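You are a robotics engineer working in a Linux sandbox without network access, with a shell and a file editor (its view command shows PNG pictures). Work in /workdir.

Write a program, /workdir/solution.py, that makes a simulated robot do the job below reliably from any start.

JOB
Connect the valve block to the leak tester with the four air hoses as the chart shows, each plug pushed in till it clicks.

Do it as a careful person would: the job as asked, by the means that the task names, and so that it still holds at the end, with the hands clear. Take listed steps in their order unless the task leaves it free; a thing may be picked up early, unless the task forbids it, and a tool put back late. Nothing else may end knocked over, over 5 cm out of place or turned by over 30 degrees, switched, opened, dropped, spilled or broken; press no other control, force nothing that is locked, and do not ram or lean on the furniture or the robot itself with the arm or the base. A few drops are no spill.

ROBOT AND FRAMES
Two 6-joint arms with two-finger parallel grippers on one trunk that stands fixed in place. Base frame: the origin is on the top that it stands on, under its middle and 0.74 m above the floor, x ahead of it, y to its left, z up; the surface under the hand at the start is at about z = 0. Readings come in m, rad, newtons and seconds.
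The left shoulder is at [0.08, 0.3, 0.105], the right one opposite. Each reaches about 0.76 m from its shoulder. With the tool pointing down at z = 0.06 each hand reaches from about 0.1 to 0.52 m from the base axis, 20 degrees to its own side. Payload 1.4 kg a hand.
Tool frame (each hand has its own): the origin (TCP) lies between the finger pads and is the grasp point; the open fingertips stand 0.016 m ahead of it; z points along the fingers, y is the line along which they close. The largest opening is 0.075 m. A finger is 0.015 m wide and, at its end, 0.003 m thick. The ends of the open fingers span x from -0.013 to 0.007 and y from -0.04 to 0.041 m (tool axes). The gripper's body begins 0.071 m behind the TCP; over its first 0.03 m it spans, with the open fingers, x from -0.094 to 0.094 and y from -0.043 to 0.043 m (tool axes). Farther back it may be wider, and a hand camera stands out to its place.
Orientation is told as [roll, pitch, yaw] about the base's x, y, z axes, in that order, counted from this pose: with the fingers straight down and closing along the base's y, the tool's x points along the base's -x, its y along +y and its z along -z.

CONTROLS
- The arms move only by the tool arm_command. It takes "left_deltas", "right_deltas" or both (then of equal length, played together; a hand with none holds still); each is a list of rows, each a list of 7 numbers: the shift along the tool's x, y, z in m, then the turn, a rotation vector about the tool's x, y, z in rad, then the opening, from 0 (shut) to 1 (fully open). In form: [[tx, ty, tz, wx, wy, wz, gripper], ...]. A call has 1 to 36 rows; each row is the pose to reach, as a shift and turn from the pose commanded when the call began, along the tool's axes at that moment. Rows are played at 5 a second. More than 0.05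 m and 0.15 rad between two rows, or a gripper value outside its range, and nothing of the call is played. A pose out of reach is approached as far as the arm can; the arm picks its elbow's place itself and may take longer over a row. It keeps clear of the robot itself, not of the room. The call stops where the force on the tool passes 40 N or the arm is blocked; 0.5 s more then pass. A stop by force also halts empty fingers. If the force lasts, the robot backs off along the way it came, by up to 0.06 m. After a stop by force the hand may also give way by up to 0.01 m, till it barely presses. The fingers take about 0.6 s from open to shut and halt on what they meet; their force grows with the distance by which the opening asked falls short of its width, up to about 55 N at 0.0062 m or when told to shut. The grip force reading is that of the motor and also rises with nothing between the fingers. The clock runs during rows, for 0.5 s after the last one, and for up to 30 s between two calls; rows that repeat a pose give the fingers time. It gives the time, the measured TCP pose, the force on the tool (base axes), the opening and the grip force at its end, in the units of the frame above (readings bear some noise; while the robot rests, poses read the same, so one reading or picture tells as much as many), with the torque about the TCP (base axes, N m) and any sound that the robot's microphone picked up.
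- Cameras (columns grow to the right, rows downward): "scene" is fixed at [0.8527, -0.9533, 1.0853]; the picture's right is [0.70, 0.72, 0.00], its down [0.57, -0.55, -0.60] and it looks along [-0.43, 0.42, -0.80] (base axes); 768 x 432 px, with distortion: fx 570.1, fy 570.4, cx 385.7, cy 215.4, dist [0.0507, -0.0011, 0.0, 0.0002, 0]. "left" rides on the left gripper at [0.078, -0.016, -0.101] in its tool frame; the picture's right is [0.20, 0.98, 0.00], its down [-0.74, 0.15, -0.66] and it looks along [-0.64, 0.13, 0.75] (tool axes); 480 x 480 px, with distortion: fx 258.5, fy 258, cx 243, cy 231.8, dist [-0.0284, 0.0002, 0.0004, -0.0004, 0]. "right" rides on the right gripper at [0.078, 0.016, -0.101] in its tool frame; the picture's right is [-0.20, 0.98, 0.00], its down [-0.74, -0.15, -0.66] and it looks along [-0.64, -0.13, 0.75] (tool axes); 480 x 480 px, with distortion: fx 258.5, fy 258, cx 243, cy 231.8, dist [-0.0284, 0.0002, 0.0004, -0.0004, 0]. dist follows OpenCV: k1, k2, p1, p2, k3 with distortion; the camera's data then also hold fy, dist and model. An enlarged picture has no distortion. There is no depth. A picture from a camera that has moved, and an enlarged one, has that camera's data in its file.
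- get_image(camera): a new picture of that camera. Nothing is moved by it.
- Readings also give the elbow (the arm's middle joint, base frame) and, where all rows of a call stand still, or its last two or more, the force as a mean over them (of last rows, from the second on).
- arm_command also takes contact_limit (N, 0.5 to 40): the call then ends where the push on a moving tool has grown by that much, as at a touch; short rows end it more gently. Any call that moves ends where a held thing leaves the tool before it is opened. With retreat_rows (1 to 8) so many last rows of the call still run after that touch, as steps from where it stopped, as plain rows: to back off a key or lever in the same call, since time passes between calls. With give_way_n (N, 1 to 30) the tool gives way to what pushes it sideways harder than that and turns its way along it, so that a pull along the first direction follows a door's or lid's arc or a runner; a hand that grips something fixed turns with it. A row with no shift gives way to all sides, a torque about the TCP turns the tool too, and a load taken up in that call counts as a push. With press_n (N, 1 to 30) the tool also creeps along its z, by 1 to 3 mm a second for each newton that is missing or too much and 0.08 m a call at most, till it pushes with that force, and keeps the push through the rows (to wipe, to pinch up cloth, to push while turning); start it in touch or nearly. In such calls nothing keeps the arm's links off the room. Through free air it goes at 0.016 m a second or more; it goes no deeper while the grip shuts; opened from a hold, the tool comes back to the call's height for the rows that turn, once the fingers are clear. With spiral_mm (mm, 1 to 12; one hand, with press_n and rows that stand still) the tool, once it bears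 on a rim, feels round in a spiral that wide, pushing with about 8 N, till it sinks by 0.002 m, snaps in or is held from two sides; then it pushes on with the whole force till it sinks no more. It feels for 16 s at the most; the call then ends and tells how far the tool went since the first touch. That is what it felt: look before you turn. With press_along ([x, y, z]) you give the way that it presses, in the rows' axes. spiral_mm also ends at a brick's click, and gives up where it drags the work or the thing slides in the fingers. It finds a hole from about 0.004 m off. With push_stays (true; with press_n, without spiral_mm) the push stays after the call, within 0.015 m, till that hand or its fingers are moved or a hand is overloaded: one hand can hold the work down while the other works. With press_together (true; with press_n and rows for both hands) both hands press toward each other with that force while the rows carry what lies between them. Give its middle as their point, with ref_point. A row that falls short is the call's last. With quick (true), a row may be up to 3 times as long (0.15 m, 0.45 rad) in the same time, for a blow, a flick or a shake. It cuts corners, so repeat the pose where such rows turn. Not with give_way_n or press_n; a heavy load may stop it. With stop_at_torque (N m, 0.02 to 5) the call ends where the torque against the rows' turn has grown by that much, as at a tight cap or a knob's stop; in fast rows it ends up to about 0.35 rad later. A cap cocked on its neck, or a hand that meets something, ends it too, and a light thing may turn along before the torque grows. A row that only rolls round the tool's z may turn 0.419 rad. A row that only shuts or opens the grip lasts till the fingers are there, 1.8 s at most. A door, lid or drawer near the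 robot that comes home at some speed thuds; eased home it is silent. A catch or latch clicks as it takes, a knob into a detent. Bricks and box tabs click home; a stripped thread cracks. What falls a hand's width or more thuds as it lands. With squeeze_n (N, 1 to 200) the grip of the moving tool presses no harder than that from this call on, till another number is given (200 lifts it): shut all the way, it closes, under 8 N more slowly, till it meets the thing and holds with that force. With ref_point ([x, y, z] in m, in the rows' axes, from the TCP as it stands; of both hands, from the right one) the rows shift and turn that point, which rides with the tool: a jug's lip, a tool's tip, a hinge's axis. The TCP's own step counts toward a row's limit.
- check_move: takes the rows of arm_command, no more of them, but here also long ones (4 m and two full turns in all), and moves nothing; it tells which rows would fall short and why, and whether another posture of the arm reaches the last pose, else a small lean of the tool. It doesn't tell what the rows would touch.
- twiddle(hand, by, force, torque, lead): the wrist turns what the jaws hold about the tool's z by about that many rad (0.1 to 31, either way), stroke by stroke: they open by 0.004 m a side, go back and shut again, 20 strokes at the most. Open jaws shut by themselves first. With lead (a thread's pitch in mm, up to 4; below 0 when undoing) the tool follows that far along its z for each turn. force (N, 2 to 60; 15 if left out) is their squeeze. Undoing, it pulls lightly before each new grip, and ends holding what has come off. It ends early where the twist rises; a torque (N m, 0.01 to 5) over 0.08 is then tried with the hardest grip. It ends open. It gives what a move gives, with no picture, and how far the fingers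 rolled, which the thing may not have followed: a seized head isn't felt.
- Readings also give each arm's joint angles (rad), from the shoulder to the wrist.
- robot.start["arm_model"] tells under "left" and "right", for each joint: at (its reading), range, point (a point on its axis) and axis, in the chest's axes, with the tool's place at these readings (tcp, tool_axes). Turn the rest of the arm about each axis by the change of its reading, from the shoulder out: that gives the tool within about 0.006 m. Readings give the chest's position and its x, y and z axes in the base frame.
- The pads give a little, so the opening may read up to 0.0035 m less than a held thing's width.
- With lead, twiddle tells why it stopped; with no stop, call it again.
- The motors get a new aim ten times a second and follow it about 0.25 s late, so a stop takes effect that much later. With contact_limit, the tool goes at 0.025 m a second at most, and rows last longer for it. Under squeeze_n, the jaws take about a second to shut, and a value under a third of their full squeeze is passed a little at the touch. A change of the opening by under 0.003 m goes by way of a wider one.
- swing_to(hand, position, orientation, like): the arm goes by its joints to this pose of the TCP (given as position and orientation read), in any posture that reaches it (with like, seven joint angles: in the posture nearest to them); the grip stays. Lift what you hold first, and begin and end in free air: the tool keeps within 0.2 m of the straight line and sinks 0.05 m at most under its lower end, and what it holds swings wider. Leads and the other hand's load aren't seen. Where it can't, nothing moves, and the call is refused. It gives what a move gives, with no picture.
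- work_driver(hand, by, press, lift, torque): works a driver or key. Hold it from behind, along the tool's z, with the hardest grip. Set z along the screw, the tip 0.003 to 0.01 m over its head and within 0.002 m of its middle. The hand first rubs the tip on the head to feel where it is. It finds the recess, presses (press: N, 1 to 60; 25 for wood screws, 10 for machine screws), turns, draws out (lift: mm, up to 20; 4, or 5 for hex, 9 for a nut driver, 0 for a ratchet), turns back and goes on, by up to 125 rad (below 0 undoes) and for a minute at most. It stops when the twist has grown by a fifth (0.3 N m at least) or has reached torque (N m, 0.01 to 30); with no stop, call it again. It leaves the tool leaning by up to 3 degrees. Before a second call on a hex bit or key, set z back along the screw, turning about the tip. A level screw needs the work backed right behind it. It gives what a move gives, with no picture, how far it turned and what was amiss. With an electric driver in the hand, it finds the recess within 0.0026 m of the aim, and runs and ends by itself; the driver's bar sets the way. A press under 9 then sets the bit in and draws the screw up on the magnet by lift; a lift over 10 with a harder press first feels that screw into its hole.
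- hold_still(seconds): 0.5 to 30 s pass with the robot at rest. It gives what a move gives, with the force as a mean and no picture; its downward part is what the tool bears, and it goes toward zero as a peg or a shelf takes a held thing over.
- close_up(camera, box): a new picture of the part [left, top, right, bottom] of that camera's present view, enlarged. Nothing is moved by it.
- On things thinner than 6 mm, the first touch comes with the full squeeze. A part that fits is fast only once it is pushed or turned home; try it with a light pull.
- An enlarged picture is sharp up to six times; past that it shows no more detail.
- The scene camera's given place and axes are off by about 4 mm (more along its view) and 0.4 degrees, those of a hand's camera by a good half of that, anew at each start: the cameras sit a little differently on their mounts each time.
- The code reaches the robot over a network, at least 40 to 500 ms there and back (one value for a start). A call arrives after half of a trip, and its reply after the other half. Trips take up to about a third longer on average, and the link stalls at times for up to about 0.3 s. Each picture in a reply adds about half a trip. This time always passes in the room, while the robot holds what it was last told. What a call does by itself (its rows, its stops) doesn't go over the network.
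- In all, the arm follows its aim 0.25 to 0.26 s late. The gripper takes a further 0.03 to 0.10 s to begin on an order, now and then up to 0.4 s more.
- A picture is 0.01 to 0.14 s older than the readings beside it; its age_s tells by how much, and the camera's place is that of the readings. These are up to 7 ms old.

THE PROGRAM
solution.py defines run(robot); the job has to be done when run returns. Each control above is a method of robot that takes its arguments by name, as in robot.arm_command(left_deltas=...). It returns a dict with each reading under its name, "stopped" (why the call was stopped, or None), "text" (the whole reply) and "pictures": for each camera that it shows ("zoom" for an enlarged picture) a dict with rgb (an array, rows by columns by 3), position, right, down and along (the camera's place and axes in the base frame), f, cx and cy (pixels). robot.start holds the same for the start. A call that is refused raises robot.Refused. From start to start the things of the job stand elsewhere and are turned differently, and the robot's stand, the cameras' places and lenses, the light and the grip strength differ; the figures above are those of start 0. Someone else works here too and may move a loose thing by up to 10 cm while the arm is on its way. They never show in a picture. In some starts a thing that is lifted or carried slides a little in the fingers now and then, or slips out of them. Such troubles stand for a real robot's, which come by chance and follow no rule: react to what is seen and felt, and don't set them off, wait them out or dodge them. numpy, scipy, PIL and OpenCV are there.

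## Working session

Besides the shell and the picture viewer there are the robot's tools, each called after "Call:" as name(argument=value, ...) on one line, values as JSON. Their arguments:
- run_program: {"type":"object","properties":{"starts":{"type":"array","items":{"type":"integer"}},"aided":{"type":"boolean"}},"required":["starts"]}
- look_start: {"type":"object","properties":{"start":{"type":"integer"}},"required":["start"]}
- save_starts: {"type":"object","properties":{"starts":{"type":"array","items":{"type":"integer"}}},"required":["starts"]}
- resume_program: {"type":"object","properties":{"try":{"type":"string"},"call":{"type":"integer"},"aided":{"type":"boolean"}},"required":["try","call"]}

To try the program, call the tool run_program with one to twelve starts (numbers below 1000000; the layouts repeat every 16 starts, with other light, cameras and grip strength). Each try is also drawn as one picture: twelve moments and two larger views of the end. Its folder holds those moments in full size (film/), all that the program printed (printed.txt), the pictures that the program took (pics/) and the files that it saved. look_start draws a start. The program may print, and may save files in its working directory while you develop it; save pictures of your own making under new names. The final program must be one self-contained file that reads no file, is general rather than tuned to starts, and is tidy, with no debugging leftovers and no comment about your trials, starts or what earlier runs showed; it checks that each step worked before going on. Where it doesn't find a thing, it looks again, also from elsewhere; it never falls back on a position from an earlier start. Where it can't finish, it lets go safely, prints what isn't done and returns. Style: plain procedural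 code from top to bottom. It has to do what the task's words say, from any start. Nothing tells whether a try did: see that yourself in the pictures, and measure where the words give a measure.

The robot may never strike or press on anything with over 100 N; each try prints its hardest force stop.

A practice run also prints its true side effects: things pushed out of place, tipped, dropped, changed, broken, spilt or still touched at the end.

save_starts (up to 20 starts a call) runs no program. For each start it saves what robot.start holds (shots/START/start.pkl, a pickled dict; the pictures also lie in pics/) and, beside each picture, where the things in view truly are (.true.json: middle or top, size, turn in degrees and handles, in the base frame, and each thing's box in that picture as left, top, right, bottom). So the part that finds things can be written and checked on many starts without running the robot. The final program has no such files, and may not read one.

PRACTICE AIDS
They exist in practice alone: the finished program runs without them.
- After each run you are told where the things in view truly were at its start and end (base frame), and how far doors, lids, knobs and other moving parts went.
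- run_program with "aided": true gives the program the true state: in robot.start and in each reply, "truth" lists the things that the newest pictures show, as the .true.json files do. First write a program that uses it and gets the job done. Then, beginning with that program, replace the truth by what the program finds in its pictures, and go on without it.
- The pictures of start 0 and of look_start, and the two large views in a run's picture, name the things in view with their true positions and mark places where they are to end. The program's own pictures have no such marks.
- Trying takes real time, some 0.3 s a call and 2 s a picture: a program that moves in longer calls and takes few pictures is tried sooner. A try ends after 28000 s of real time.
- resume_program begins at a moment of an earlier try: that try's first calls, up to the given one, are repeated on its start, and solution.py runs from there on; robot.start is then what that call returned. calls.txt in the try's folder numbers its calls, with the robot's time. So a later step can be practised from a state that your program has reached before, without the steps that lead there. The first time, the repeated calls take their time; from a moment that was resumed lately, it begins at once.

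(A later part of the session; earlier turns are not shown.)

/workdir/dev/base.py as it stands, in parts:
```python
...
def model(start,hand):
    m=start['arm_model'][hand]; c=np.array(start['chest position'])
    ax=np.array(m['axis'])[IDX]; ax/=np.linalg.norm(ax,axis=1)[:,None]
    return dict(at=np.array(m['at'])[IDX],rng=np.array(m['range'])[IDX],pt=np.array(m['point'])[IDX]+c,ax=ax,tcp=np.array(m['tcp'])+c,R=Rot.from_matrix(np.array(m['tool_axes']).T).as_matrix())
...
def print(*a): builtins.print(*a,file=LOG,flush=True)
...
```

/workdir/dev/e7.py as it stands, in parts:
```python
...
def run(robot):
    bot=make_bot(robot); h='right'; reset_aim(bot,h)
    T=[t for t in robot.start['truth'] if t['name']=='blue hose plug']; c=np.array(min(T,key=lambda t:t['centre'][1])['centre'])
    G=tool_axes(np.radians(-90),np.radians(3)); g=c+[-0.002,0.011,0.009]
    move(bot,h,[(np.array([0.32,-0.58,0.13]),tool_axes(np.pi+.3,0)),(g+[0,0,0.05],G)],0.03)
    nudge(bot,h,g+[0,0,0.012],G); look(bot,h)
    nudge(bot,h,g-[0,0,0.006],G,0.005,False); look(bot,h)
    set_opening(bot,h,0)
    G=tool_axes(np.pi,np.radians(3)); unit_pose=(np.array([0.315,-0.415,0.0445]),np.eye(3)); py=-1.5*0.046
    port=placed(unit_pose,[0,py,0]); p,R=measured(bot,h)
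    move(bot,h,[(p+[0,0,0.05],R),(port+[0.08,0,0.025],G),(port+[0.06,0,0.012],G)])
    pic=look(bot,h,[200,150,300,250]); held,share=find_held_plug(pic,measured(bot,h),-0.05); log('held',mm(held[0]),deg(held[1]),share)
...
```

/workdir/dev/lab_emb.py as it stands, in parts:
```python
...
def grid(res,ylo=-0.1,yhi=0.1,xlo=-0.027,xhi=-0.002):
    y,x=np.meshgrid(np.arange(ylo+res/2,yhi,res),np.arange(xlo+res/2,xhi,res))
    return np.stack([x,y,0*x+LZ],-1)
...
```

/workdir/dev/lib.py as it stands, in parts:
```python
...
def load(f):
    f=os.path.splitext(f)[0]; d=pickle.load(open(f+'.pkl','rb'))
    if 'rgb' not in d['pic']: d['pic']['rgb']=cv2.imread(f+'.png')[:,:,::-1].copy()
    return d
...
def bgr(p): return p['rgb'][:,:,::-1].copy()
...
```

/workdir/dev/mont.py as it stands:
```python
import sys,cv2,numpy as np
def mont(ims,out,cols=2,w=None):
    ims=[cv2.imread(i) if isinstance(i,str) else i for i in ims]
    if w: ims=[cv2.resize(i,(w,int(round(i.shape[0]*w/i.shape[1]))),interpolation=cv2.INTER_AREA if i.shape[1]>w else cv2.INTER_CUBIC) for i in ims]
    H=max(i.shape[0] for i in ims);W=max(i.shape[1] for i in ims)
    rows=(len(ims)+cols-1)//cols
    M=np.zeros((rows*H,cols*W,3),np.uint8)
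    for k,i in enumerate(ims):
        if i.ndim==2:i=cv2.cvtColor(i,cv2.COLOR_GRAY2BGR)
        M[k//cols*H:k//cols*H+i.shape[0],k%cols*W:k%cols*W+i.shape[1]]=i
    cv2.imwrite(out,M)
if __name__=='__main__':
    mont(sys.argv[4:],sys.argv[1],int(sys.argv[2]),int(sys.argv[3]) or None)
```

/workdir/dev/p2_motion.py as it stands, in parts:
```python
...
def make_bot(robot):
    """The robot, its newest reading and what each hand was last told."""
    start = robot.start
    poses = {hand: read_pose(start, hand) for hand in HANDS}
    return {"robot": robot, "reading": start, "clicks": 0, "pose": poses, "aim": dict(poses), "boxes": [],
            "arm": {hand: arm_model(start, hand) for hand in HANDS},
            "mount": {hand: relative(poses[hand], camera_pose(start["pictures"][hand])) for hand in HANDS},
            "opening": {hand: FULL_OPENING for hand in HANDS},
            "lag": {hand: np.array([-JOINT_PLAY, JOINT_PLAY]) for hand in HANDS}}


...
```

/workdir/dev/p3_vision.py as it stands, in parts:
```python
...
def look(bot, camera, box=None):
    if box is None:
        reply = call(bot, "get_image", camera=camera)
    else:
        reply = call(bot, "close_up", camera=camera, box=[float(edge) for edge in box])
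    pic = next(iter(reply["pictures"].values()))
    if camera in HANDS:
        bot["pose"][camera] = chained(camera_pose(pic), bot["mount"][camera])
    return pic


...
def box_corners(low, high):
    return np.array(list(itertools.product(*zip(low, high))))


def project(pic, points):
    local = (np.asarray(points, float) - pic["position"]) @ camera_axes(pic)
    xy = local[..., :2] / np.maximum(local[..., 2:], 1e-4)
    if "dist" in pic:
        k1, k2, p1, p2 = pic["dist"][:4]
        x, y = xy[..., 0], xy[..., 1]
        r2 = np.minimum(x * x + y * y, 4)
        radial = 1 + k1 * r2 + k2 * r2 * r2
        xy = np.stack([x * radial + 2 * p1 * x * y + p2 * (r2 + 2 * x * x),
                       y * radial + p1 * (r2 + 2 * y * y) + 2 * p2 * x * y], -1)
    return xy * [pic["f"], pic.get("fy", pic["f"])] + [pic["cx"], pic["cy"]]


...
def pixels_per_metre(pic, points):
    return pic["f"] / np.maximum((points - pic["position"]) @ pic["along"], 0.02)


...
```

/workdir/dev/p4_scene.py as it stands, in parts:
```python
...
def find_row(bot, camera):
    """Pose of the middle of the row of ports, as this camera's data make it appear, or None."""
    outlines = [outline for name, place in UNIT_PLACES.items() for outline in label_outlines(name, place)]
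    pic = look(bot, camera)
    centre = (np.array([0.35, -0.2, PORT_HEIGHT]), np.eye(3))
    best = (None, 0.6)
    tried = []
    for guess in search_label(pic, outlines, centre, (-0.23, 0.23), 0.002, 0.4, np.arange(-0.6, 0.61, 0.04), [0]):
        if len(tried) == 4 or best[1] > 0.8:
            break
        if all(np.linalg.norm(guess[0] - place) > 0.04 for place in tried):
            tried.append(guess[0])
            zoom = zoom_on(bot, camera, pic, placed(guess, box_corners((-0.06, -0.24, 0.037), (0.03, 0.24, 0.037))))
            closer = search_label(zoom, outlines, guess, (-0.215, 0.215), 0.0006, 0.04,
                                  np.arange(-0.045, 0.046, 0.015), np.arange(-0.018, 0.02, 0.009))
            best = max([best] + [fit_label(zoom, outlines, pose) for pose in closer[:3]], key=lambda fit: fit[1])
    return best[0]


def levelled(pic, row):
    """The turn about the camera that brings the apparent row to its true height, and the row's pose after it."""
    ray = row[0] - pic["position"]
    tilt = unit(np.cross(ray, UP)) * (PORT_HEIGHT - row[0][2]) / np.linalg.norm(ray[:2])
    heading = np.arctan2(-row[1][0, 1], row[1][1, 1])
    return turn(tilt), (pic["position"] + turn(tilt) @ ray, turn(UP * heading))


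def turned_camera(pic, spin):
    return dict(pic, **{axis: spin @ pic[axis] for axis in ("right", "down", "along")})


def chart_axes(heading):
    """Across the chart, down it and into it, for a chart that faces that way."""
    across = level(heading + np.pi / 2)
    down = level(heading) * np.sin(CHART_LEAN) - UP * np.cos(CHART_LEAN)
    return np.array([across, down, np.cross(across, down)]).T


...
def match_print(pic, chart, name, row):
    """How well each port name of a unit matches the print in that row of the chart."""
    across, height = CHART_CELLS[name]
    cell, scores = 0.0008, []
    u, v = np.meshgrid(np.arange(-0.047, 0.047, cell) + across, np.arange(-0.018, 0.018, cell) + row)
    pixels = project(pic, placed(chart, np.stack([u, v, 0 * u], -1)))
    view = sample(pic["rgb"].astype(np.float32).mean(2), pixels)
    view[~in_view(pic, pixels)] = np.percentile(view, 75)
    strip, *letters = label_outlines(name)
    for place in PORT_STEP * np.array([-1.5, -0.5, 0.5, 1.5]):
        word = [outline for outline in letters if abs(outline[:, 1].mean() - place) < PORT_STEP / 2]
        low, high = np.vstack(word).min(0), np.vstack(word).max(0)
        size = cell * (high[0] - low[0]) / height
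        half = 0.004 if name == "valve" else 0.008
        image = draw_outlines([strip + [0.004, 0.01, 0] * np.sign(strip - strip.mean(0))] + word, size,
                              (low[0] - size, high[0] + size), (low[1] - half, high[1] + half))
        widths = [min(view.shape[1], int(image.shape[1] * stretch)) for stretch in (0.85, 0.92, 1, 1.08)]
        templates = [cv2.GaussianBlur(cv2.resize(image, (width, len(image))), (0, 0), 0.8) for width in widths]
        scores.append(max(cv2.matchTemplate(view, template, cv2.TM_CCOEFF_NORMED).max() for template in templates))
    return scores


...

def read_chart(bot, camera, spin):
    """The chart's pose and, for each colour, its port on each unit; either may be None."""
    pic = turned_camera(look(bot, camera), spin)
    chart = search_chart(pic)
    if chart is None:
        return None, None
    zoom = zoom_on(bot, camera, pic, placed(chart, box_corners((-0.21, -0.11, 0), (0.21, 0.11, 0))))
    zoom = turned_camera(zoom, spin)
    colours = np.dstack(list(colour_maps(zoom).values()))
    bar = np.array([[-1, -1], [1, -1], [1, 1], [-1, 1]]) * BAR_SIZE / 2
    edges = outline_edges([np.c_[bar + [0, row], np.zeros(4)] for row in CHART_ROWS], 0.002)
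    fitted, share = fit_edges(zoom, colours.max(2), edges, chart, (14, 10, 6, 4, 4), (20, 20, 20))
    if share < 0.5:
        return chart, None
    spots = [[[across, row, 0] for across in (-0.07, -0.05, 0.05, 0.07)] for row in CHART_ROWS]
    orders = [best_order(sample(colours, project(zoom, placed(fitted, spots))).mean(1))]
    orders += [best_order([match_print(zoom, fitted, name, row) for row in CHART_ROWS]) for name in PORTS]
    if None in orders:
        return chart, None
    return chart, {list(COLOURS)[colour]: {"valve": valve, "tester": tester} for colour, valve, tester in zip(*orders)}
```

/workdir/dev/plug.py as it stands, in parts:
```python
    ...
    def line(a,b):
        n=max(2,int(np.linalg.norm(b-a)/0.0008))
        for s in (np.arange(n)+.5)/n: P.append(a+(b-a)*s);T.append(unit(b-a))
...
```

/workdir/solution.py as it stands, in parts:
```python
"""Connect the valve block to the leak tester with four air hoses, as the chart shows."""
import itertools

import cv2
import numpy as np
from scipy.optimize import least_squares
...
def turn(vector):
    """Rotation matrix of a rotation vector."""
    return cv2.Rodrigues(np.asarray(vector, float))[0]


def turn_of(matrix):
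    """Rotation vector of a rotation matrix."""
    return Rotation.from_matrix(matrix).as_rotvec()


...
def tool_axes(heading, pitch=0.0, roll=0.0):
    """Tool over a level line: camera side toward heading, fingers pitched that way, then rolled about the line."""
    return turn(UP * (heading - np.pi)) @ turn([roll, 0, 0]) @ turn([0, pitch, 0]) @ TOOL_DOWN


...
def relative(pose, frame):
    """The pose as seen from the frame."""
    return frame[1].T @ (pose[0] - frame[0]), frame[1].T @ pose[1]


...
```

```bash
cd /workdir/dev; cp p1_geom.py old_p1.py; cat > p1_geom.py <<'E'
"""Connect the valve block to the leak tester with four air hoses, as the chart shows.

The right hand plugs in, with its camera over the label strip of the unit. A plug that it cannot take in the
grip needed for that is first laid down somewhere handier, by whichever hand reaches it.
"""
import itertools

import cv2
import numpy as np
from scipy.spatial.transform import Rotation

# ---------------------------------------------------------------- geometry

AHEAD, SIDE, UP = np.eye(3)
TOOL_DOWN = np.diag([-1.0, 1.0, -1.0])

PORT_STEP = 0.046       # between the ports of a unit; from one unit to the other it is twice that
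PORT_HEIGHT = 0.045
PORT_PLACES = PORT_STEP * np.array([-1.5, -0.5, 0.5, 1.5])
PORTS = {"valve": ["FILL", "VENT", "CLAMP", "LIFT"], "tester": ["1", "2", "3", "4"]}
UNIT_PLACES = {"valve": -2.5 * PORT_STEP, "tester": 2.5 * PORT_STEP}

# What each unit fills, as low and high corners in its frame: from the middle of its ports, x out of its face.
UNIT_BOXES = {
    "valve": [((-0.11, -0.1, -0.05), (0.0, 0.1, 0.037)),
              ((-0.105, -0.085, 0.0), (-0.028, 0.085, 0.06)),
              ((-0.105, -0.085, 0.0), (-0.073, 0.085, 0.086))],
    "tester": [((-0.11, -0.1, -0.05), (0.0, 0.1, 0.037)),
               ((-0.11, -0.018, 0.0), (-0.09, 0.018, 0.204)),
               ((-0.11, -0.022, 0.153), (-0.036, 0.022, 0.204))],
}


def unit(v):
    return np.asarray(v, float) / max(np.linalg.norm(v), 1e-12)


def wrap(angle):
    return (angle + np.pi) % (2 * np.pi) - np.pi


def level(heading):
    """Level unit vectors with these headings."""
    return np.stack([np.cos(heading), np.sin(heading), np.zeros_like(heading, float)], -1)


def heading_of(v):
    return np.arctan2(v[..., 1], v[..., 0])


def turn(vector):
    """Rotation matrix of a rotation vector."""
    return cv2.Rodrigues(np.asarray(vector, float))[0]


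def turn_of(matrix):
    """Rotation vector of a rotation matrix."""
    return Rotation.from_matrix(matrix).as_rotvec()


def turns(axis, angles):
    """Rotation matrices about one axis."""
    cross, angles = np.cross(np.eye(3), axis), np.asarray(angles, float)[..., None, None]
    return np.eye(3) + np.sin(angles) * cross + (1 - np.cos(angles)) * cross @ cross


def applied(matrices, vectors):
    return (matrices @ np.asarray(vectors, float)[..., None])[..., 0]


def placed(pose, points):
    """Points given in a pose's frame. A pose is a pair: origin and axes."""
    return pose[0] + np.asarray(points, float) @ pose[1].T


def chained(frame, pose):
    return placed(frame, pose[0]), frame[1] @ pose[1]


def relative(pose, frame):
    """The pose as seen from the frame."""
    return frame[1].T @ (pose[0] - frame[0]), frame[1].T @ pose[1]


def combinations(*values):
    """One array for each list of values, which together run through all their combinations."""
    return [grid.ravel() for grid in np.meshgrid(*values, indexing="ij")]


def camera_axes(pic):
    return np.array([pic["right"], pic["down"], pic["along"]]).T


def camera_pose(pic):
    return np.array(pic["position"]), Rotation.from_matrix(camera_axes(pic)).as_matrix()


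def tool_axes(heading, pitch=0.0, roll=0.0):
    """Tool over a level line: camera side toward heading, fingers pitched that way, then rolled about the line."""
    return turns(UP, np.asarray(heading) - np.pi) @ turns(AHEAD, roll) @ turns(SIDE, pitch) @ TOOL_DOWN


# ---------------------------------------------------------------- arm model

JOINTS = [0, 1, 3, 4, 5, 6]
UPRIGHT = np.array([0, 0, 0, 0, np.pi / 2, 0])      # joint angles with the arm and the tool straight up
LIMIT_MARGIN = 0.02
STRAIGHTEST_ELBOW = 0.55


def arm_model(start, hand):
    given = start["arm_model"][hand]
    chest = np.array(start["chest position"])
    low, high = np.array(given["range"])[JOINTS].T
    arm = {"at": np.array(given["at"])[JOINTS], "low": low + LIMIT_MARGIN, "high": high - LIMIT_MARGIN,
           "points": np.array(given["point"])[JOINTS] + chest,
           "axes": np.array([unit(given["axis"][j]) for j in JOINTS]),
           "tcp": np.array(given["tcp"]) + chest,
           "tool": Rotation.from_matrix(np.array(given["tool_axes"]).T).as_matrix()}
    arm["low"][2] = STRAIGHTEST_ELBOW
    arm["tcp"], arm["tool"], arm["points"], arm["axes"] = forward(arm, UPRIGHT)
    arm["at"] = UPRIGHT
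    return arm


def forward(arm, q):
    """TCP, tool axes, and a point on and the axis of each joint, for one or many sets of joint angles."""
    q = np.asarray(q, float)
    R, shift = np.broadcast_to(np.eye(3), q.shape[:-1] + (3, 3)), np.zeros(3)
    points, axes = [], []
    for k, (point, axis) in enumerate(zip(arm["points"], arm["axes"])):
        points.append(R @ point + shift)
        axes.append(R @ axis)
        R = R @ turns(axis, q[..., k] - arm["at"][k])
        shift = points[-1] - R @ point
    return R @ arm["tcp"] + shift, R @ arm["tool"], np.stack(points, -2), np.stack(axes, -2)


def inverse(arm, position, R):
    """Joint angles for one or many poses, limits aside. Out of reach, the elbow comes out straight."""
    base, shoulder, elbow, pitch_joint, yaw_joint, roll_joint = arm["points"]
    wrist_up = np.r_[roll_joint[:2], yaw_joint[2]]
    R = R @ arm["tool"].T
    wrist = position - R @ (arm["tcp"] - wrist_up) - base
    azimuth = heading_of(wrist)
    R = turns(UP, -azimuth) @ R
    pitch = np.arctan2(R[..., 0, 2], R[..., 2, 2]) % (2 * np.pi)
    yaw, roll = -np.arcsin(np.clip(R[..., 1, 2], -1, 1)), np.arctan2(R[..., 1, 0], R[..., 1, 1])
    upper, fore, hand, offset = [v[2] + 1j * v[0] for v in (elbow - shoulder, pitch_joint - elbow,
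                                                           wrist_up - pitch_joint, shoulder - base)]
    reach = wrist[..., 2] + 1j * np.hypot(wrist[..., 0], wrist[..., 1]) - offset - hand * np.exp(1j * pitch)
    cosine = (np.abs(reach) ** 2 - abs(upper) ** 2 - abs(fore) ** 2) / (2 * abs(upper * fore))
    bend = np.arccos(np.clip(cosine, -1, 1)) - np.angle(fore / upper)
    lean = np.angle(reach / (upper + fore * np.exp(1j * bend)))
    signs = np.sign(arm["axes"][range(6), [2, 1, 1, 1, 0, 2]])
    return UPRIGHT + signs * np.stack([azimuth, lean, bend, pitch - lean - bend, yaw, roll], -1)


def slack(arm, q):
    """By how much the joint nearest to a limit stays inside it."""
    return np.minimum(q - arm["low"], arm["high"] - q).min(-1)


def fingertips(opening):
    """Outer corners of the fingers' ends, in the tool's frame."""
    return np.array([[x, side * (opening / 2 + 0.002), 0.016] for x in (0.006, -0.004) for side in (-1, 1)])


def arm_spheres(arm, q, opening):
    """Centres and radii of spheres that cover the arm."""
    tcp, tool, points, axes = forward(arm, q)
    half, hand = opening / 2, [[0.04, 0, -0.118, 0.018], [-0.044, 0, -0.13, 0.035]]
    for side in (-1, 1):
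        hand += [[0.001, side * half, 0.011, 0.005], [-0.001, side * (half + 0.002), -0.005, 0.007],
                 [-0.002, side * (half + 0.005), -0.02, 0.008], [-0.028, side * (half + 0.005), -0.024, 0.008],
                 [0.078, side * 0.016, -0.101, 0.019]]
        hand += [[x, side * (half + 0.019), z, 0.011] for x, z in
                 ((-0.004, -0.042), (-0.004, -0.062), (-0.045, -0.05), (-0.085, -0.065))]
        hand += [[x, side * 0.03, -0.088, 0.016] for x in (-0.008, -0.045, -0.08)]
    hand = np.array(hand)
    shoulder, elbow, pitch_joint, yaw_joint = (points[..., k:k + 1, :] for k in (1, 2, 3, 4))
    centres = [tcp[..., None, :] + hand[:, :3] @ np.swapaxes(tool, -1, -2),
               shoulder + (elbow - shoulder) * np.linspace(0.3, 1, 8)[:, None],
               elbow + (pitch_joint - elbow) * np.linspace(0.15, 1, 7)[:, None],
               yaw_joint + axes[..., 4:5, :] * np.array([[-0.04], [0.0], [0.04]])]
    return np.concatenate(centres, -2), np.r_[hand[:, 3], [0.055] * 8, [0.05] * 7, [0.04] * 3]


def clearance(arm, q, opening, boxes):
    """Least distance of the arm from the boxes (frame, low corner, high corner) and, fingers aside, the bench."""
    centres, radii = arm_spheres(arm, q, opening)
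    least = np.min((centres[..., 2] - radii)[..., radii > 0.0075], axis=-1)
    for frame, low, high in boxes:
        local = (centres - frame[0]) @ frame[1]
        outside = np.maximum(np.maximum(low - local, local - high), 0)
        least = np.minimum(least, np.min(np.linalg.norm(outside, axis=-1) - radii, axis=-1))
    return least


E
python3 - <<'E'
s=open('p4_scene.py').read()
a=s.index('def levelled'); b=s.index('def chart_axes')
s=s[:a]+'''def levelled(pic, row):
    """The shift of the camera that brings the apparent row to its true height, and the row's pose after it."""
    ray = unit(row[0] - pic["position"])
    doubt = np.eye(3) + 2 * np.outer(ray, ray)      # distances along the view are the less certain
    shift = doubt[2] / doubt[2, 2] * (PORT_HEIGHT - row[0][2])
    return shift, (row[0] + shift, turns(UP, heading_of(row[1][:, 1]) - np.pi / 2))


'''+s[b:]
s=s.replace('def read_chart(bot, camera, spin):','def read_chart(bot, camera):').replace('turned_camera(look(bot, camera), spin)','look(bot, camera)').replace('    zoom = turned_camera(zoom, spin)\n','')
s=s.replace('for place in PORT_STEP * np.array([-1.5, -0.5, 0.5, 1.5]):','for place in PORT_PLACES:')
open('p4_scene.py','w').write(s)
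s=open('p3_vision.py').read()
s=s.replace('''bot["mount"][camera])
    return pic''','''bot["mount"][camera])
        return pic
    return dict(pic, position=pic["position"] + bot["scene shift"])''')
open('p3_vision.py','w').write(s)
E
cat > t20.py <<'E'
from lib import *
for i,h in((0,'left'),(5,'right')):
    s=pickle.load(open(f'../shots/{i}/start.pkl','rb')); arm=arm_model(s,h)
    q=np.random.uniform([-1,-.5,.6,-.3,.8,-2],[1,1.4,2,1.5,2.4,2],(1000,6)); p,R,_,_=forward(arm,q); q2=inverse(arm,p,R); print(np.percentile(np.abs(q2-q),99,axis=0).round(5),forward(arm,np.array(s[h+'_joint angles'])[JOINTS])[0]-s[h+'_position'])
def moved(p,x):
    q=dict(p);q['position']=p['position']+x[:3];R=turn(x[3:])
    for k in('right','down','along'):q[k]=R@p[k]
    return q
cal=pickle.load(open('cal.pkl','rb')); ims=[]
for r,f in(('21','002'),('21','003'),('22','003'),('25','003')):
    r='../runs/010_start'+r; d=load(r+'/%s_sz'%f); p=moved(d['pic'],cal[r]); im=(np.sqrt(bgr(p)/255)*255).astype(np.uint8)
    for n,B in UNIT_BOXES.items():
        for lo,hi in B:
            C=box_corners(np.maximum(lo,[-1,-1,-.045]),hi); u=project(p,C+[0.315,-0.3+UNIT_PLACES[n],0.045]).round().astype(int)
            for a in range(8):
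                for b in(1,2,4):
                    if not a&b: cv2.line(im,tuple(u[a].tolist()),tuple(u[a|b].tolist()),(0,0,255),1,cv2.LINE_AA)
    if f=='002':
        c,rad=arm_spheres(arm,np.array(d['read']['right_joint angles'])[JOINTS],0.075)
        for cc,rr in zip(c,rad): cv2.circle(im,tuple(project(p,cc).astype(int).tolist()),int(rr*pixels_per_metre(p,cc)),(0,255,0),1,cv2.LINE_AA)
    ims.append(im)
mont(ims,'../view/a.png',2)
E
python3 t20.py
```

```text
[3.14135 0.18993 0.0732  3.19158 0.12532 3.14133] [4.22822947e-05 3.83043600e-04 4.02191612e-04]
[3.13301 0.0788  0.02608 3.03579 0.03861 3.13139] [-0.00038136 -0.00028832 -0.00011184]
```

View /workdir/view/a.png

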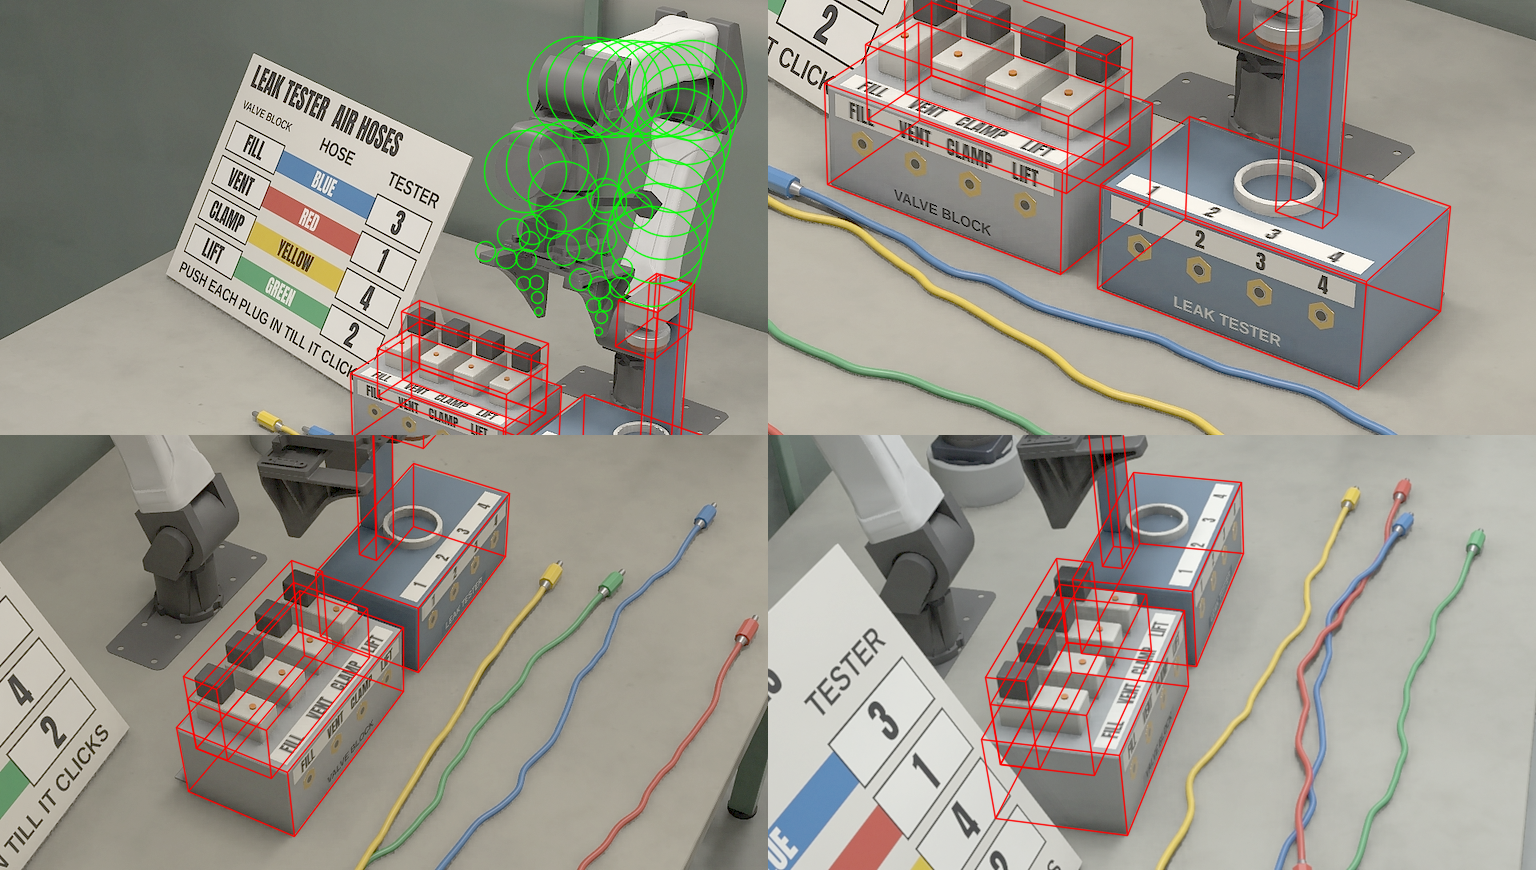

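```bash
cd /workdir; ls dev; wc -l dev/p*.py dev/dbg.py dev/lib.py; cat dev/p1_geom.py
```

```text
T_tester.npy
T_valve.npy
base.py
cal.pkl
dbg.py
e1.py
e2.py
e3.py
e4.py
e5.py
e6.py
e7.py
e8.py
kin.py
lab.py
lab_emb.py
lib.py
log.txt
mklabels.py
mont.py
old_p1.py
p0_labels.py
p1_geom.py
p2_motion.py
p3_vision.py
p4_scene.py
plug.py
polys.pkl
t1.py
t10.py
t11.py
t12.py
t13.py
t14.py
t15.py
t16.py
t17.py
t18.py
t19.py
t2.py
t20.py
t3.py
t4.py
t5.py
t6.py
t7.py
t8.py
t9.py
unitobs.pkl
views.pkl
   93 dev/p0_labels.py
  199 dev/p1_geom.py
  128 dev/p2_motion.py
  315 dev/p3_vision.py
  115 dev/p4_scene.py
   63 dev/plug.py
   26 dev/dbg.py
   27 dev/lib.py
  966 total
"""Connect the valve block to the leak tester with four air hoses, as the chart shows.

The right hand plugs in, with its camera over the label strip of the unit. A plug that it cannot take in the
grip needed for that is first laid down somewhere handier, by whichever hand reaches it.
"""
import itertools

import cv2
import numpy as np
from scipy.spatial.transform import Rotation

# ---------------------------------------------------------------- geometry

AHEAD, SIDE, UP = np.eye(3)
TOOL_DOWN = np.diag([-1.0, 1.0, -1.0])

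PORT_STEP = 0.046       # between the ports of a unit; from one unit to the other it is twice that
PORT_HEIGHT = 0.045
PORT_PLACES = PORT_STEP * np.array([-1.5, -0.5, 0.5, 1.5])
PORTS = {"valve": ["FILL", "VENT", "CLAMP", "LIFT"], "tester": ["1", "2", "3", "4"]}
UNIT_PLACES = {"valve": -2.5 * PORT_STEP, "tester": 2.5 * PORT_STEP}

# What each unit fills, as low and high corners in its frame: from the middle of its ports, x out of its face.
UNIT_BOXES = {
    "valve": [((-0.11, -0.1, -0.05), (0.0, 0.1, 0.037)),
              ((-0.105, -0.085, 0.0), (-0.028, 0.085, 0.06)),
              ((-0.105, -0.085, 0.0), (-0.073, 0.085, 0.086))],
    "tester": [((-0.11, -0.1, -0.05), (0.0, 0.1, 0.037)),
               ((-0.11, -0.018, 0.0), (-0.09, 0.018, 0.204)),
               ((-0.11, -0.022, 0.153), (-0.036, 0.022, 0.204))],
}


def unit(v):
    return np.asarray(v, float) / max(np.linalg.norm(v), 1e-12)


def wrap(angle):
    return (angle + np.pi) % (2 * np.pi) - np.pi


def level(heading):
    """Level unit vectors with these headings."""
    return np.stack([np.cos(heading), np.sin(heading), np.zeros_like(heading, float)], -1)


def heading_of(v):
    return np.arctan2(v[..., 1], v[..., 0])


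def turn(vector):
    """Rotation matrix of a rotation vector."""
    return cv2.Rodrigues(np.asarray(vector, float))[0]


def turn_of(matrix):
    """Rotation vector of a rotation matrix."""
    return Rotation.from_matrix(matrix).as_rotvec()


def turns(axis, angles):
    """Rotation matrices about one axis."""
    cross, angles = np.cross(np.eye(3), axis), np.asarray(angles, float)[..., None, None]
    return np.eye(3) + np.sin(angles) * cross + (1 - np.cos(angles)) * cross @ cross


def applied(matrices, vectors):
    return (matrices @ np.asarray(vectors, float)[..., None])[..., 0]


def placed(pose, points):
    """Points given in a pose's frame. A pose is a pair: origin and axes."""
    return pose[0] + np.asarray(points, float) @ pose[1].T


def chained(frame, pose):
    return placed(frame, pose[0]), frame[1] @ pose[1]


def relative(pose, frame):
    """The pose as seen from the frame."""
    return frame[1].T @ (pose[0] - frame[0]), frame[1].T @ pose[1]


def combinations(*values):
    """One array for each list of values, which together run through all their combinations."""
    return [grid.ravel() for grid in np.meshgrid(*values, indexing="ij")]


def camera_axes(pic):
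    return np.array([pic["right"], pic["down"], pic["along"]]).T


def camera_pose(pic):
    return np.array(pic["position"]), Rotation.from_matrix(camera_axes(pic)).as_matrix()


def tool_axes(heading, pitch=0.0, roll=0.0):
    """Tool over a level line: camera side toward heading, fingers pitched that way, then rolled about the line."""
    return turns(UP, np.asarray(heading) - np.pi) @ turns(AHEAD, roll) @ turns(SIDE, pitch) @ TOOL_DOWN


# ---------------------------------------------------------------- arm model

JOINTS = [0, 1, 3, 4, 5, 6]
UPRIGHT = np.array([0, 0, 0, 0, np.pi / 2, 0])      # joint angles with the arm and the tool straight up
LIMIT_MARGIN = 0.02
STRAIGHTEST_ELBOW = 0.55


def arm_model(start, hand):
    given = start["arm_model"][hand]
    chest = np.array(start["chest position"])
    low, high = np.array(given["range"])[JOINTS].T
    arm = {"at": np.array(given["at"])[JOINTS], "low": low + LIMIT_MARGIN, "high": high - LIMIT_MARGIN,
           "points": np.array(given["point"])[JOINTS] + chest,
           "axes": np.array([unit(given["axis"][j]) for j in JOINTS]),
           "tcp": np.array(given["tcp"]) + chest,
           "tool": Rotation.from_matrix(np.array(given["tool_axes"]).T).as_matrix()}
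    arm["low"][2] = STRAIGHTEST_ELBOW
    arm["tcp"], arm["tool"], arm["points"], arm["axes"] = forward(arm, UPRIGHT)
    arm["at"] = UPRIGHT
    return arm


def forward(arm, q):
    """TCP, tool axes, and a point on and the axis of each joint, for one or many sets of joint angles."""
    q = np.asarray(q, float)
    R, shift = np.broadcast_to(np.eye(3), q.shape[:-1] + (3, 3)), np.zeros(3)
    points, axes = [], []
    for k, (point, axis) in enumerate(zip(arm["points"], arm["axes"])):
        points.append(R @ point + shift)
        axes.append(R @ axis)
        R = R @ turns(axis, q[..., k] - arm["at"][k])
        shift = points[-1] - R @ point
    return R @ arm["tcp"] + shift, R @ arm["tool"], np.stack(points, -2), np.stack(axes, -2)


def inverse(arm, position, R):
    """Joint angles for one or many poses, limits aside. Out of reach, the elbow comes out straight."""
    base, shoulder, elbow, pitch_joint, yaw_joint, roll_joint = arm["points"]
    wrist_up = np.r_[roll_joint[:2], yaw_joint[2]]
    R = R @ arm["tool"].T
    wrist = position - R @ (arm["tcp"] - wrist_up) - base
    azimuth = heading_of(wrist)
    R = turns(UP, -azimuth) @ R
    pitch = np.arctan2(R[..., 0, 2], R[..., 2, 2]) % (2 * np.pi)
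    yaw, roll = -np.arcsin(np.clip(R[..., 1, 2], -1, 1)), np.arctan2(R[..., 1, 0], R[..., 1, 1])
    upper, fore, hand, offset = [v[2] + 1j * v[0] for v in (elbow - shoulder, pitch_joint - elbow,
                                                           wrist_up - pitch_joint, shoulder - base)]
    reach = wrist[..., 2] + 1j * np.hypot(wrist[..., 0], wrist[..., 1]) - offset - hand * np.exp(1j * pitch)
    cosine = (np.abs(reach) ** 2 - abs(upper) ** 2 - abs(fore) ** 2) / (2 * abs(upper * fore))
    bend = np.arccos(np.clip(cosine, -1, 1)) - np.angle(fore / upper)
    lean = np.angle(reach / (upper + fore * np.exp(1j * bend)))
    signs = np.sign(arm["axes"][range(6), [2, 1, 1, 1, 0, 2]])
    return UPRIGHT + signs * np.stack([azimuth, lean, bend, pitch - lean - bend, yaw, roll], -1)


def slack(arm, q):
    """By how much the joint nearest to a limit stays inside it."""
    return np.minimum(q - arm["low"], arm["high"] - q).min(-1)


def fingertips(opening):
    """Outer corners of the fingers' ends, in the tool's frame."""
    return np.array([[x, side * (opening / 2 + 0.002), 0.016] for x in (0.006, -0.004) for side in (-1, 1)])


def arm_spheres(arm, q, opening):
    """Centres and radii of spheres that cover the arm."""
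    tcp, tool, points, axes = forward(arm, q)
    half, hand = opening / 2, [[0.04, 0, -0.118, 0.018], [-0.044, 0, -0.13, 0.035]]
    for side in (-1, 1):
        hand += [[0.001, side * half, 0.011, 0.005], [-0.001, side * (half + 0.002), -0.005, 0.007],
                 [-0.002, side * (half + 0.005), -0.02, 0.008], [-0.028, side * (half + 0.005), -0.024, 0.008],
                 [0.078, side * 0.016, -0.101, 0.019]]
        hand += [[x, side * (half + 0.019), z, 0.011] for x, z in
                 ((-0.004, -0.042), (-0.004, -0.062), (-0.045, -0.05), (-0.085, -0.065))]
        hand += [[x, side * 0.03, -0.088, 0.016] for x in (-0.008, -0.045, -0.08)]
    hand = np.array(hand)
    shoulder, elbow, pitch_joint, yaw_joint = (points[..., k:k + 1, :] for k in (1, 2, 3, 4))
    centres = [tcp[..., None, :] + hand[:, :3] @ np.swapaxes(tool, -1, -2),
               shoulder + (elbow - shoulder) * np.linspace(0.3, 1, 8)[:, None],
               elbow + (pitch_joint - elbow) * np.linspace(0.15, 1, 7)[:, None],
               yaw_joint + axes[..., 4:5, :] * np.array([[-0.04], [0.0], [0.04]])]
    return np.concatenate(centres, -2), np.r_[hand[:, 3], [0.055] * 8, [0.05] * 7, [0.04] * 3]


def clearance(arm, q, opening, boxes):
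    """Least distance of the arm from the boxes (frame, low corner, high corner) and, fingers aside, the bench."""
    centres, radii = arm_spheres(arm, q, opening)
    least = np.min((centres[..., 2] - radii)[..., radii > 0.0075], axis=-1)
    for frame, low, high in boxes:
        local = (centres - frame[0]) @ frame[1]
        outside = np.maximum(np.maximum(low - local, local - high), 0)
        least = np.minimum(least, np.min(np.linalg.norm(outside, axis=-1) - radii, axis=-1))
    return least
```

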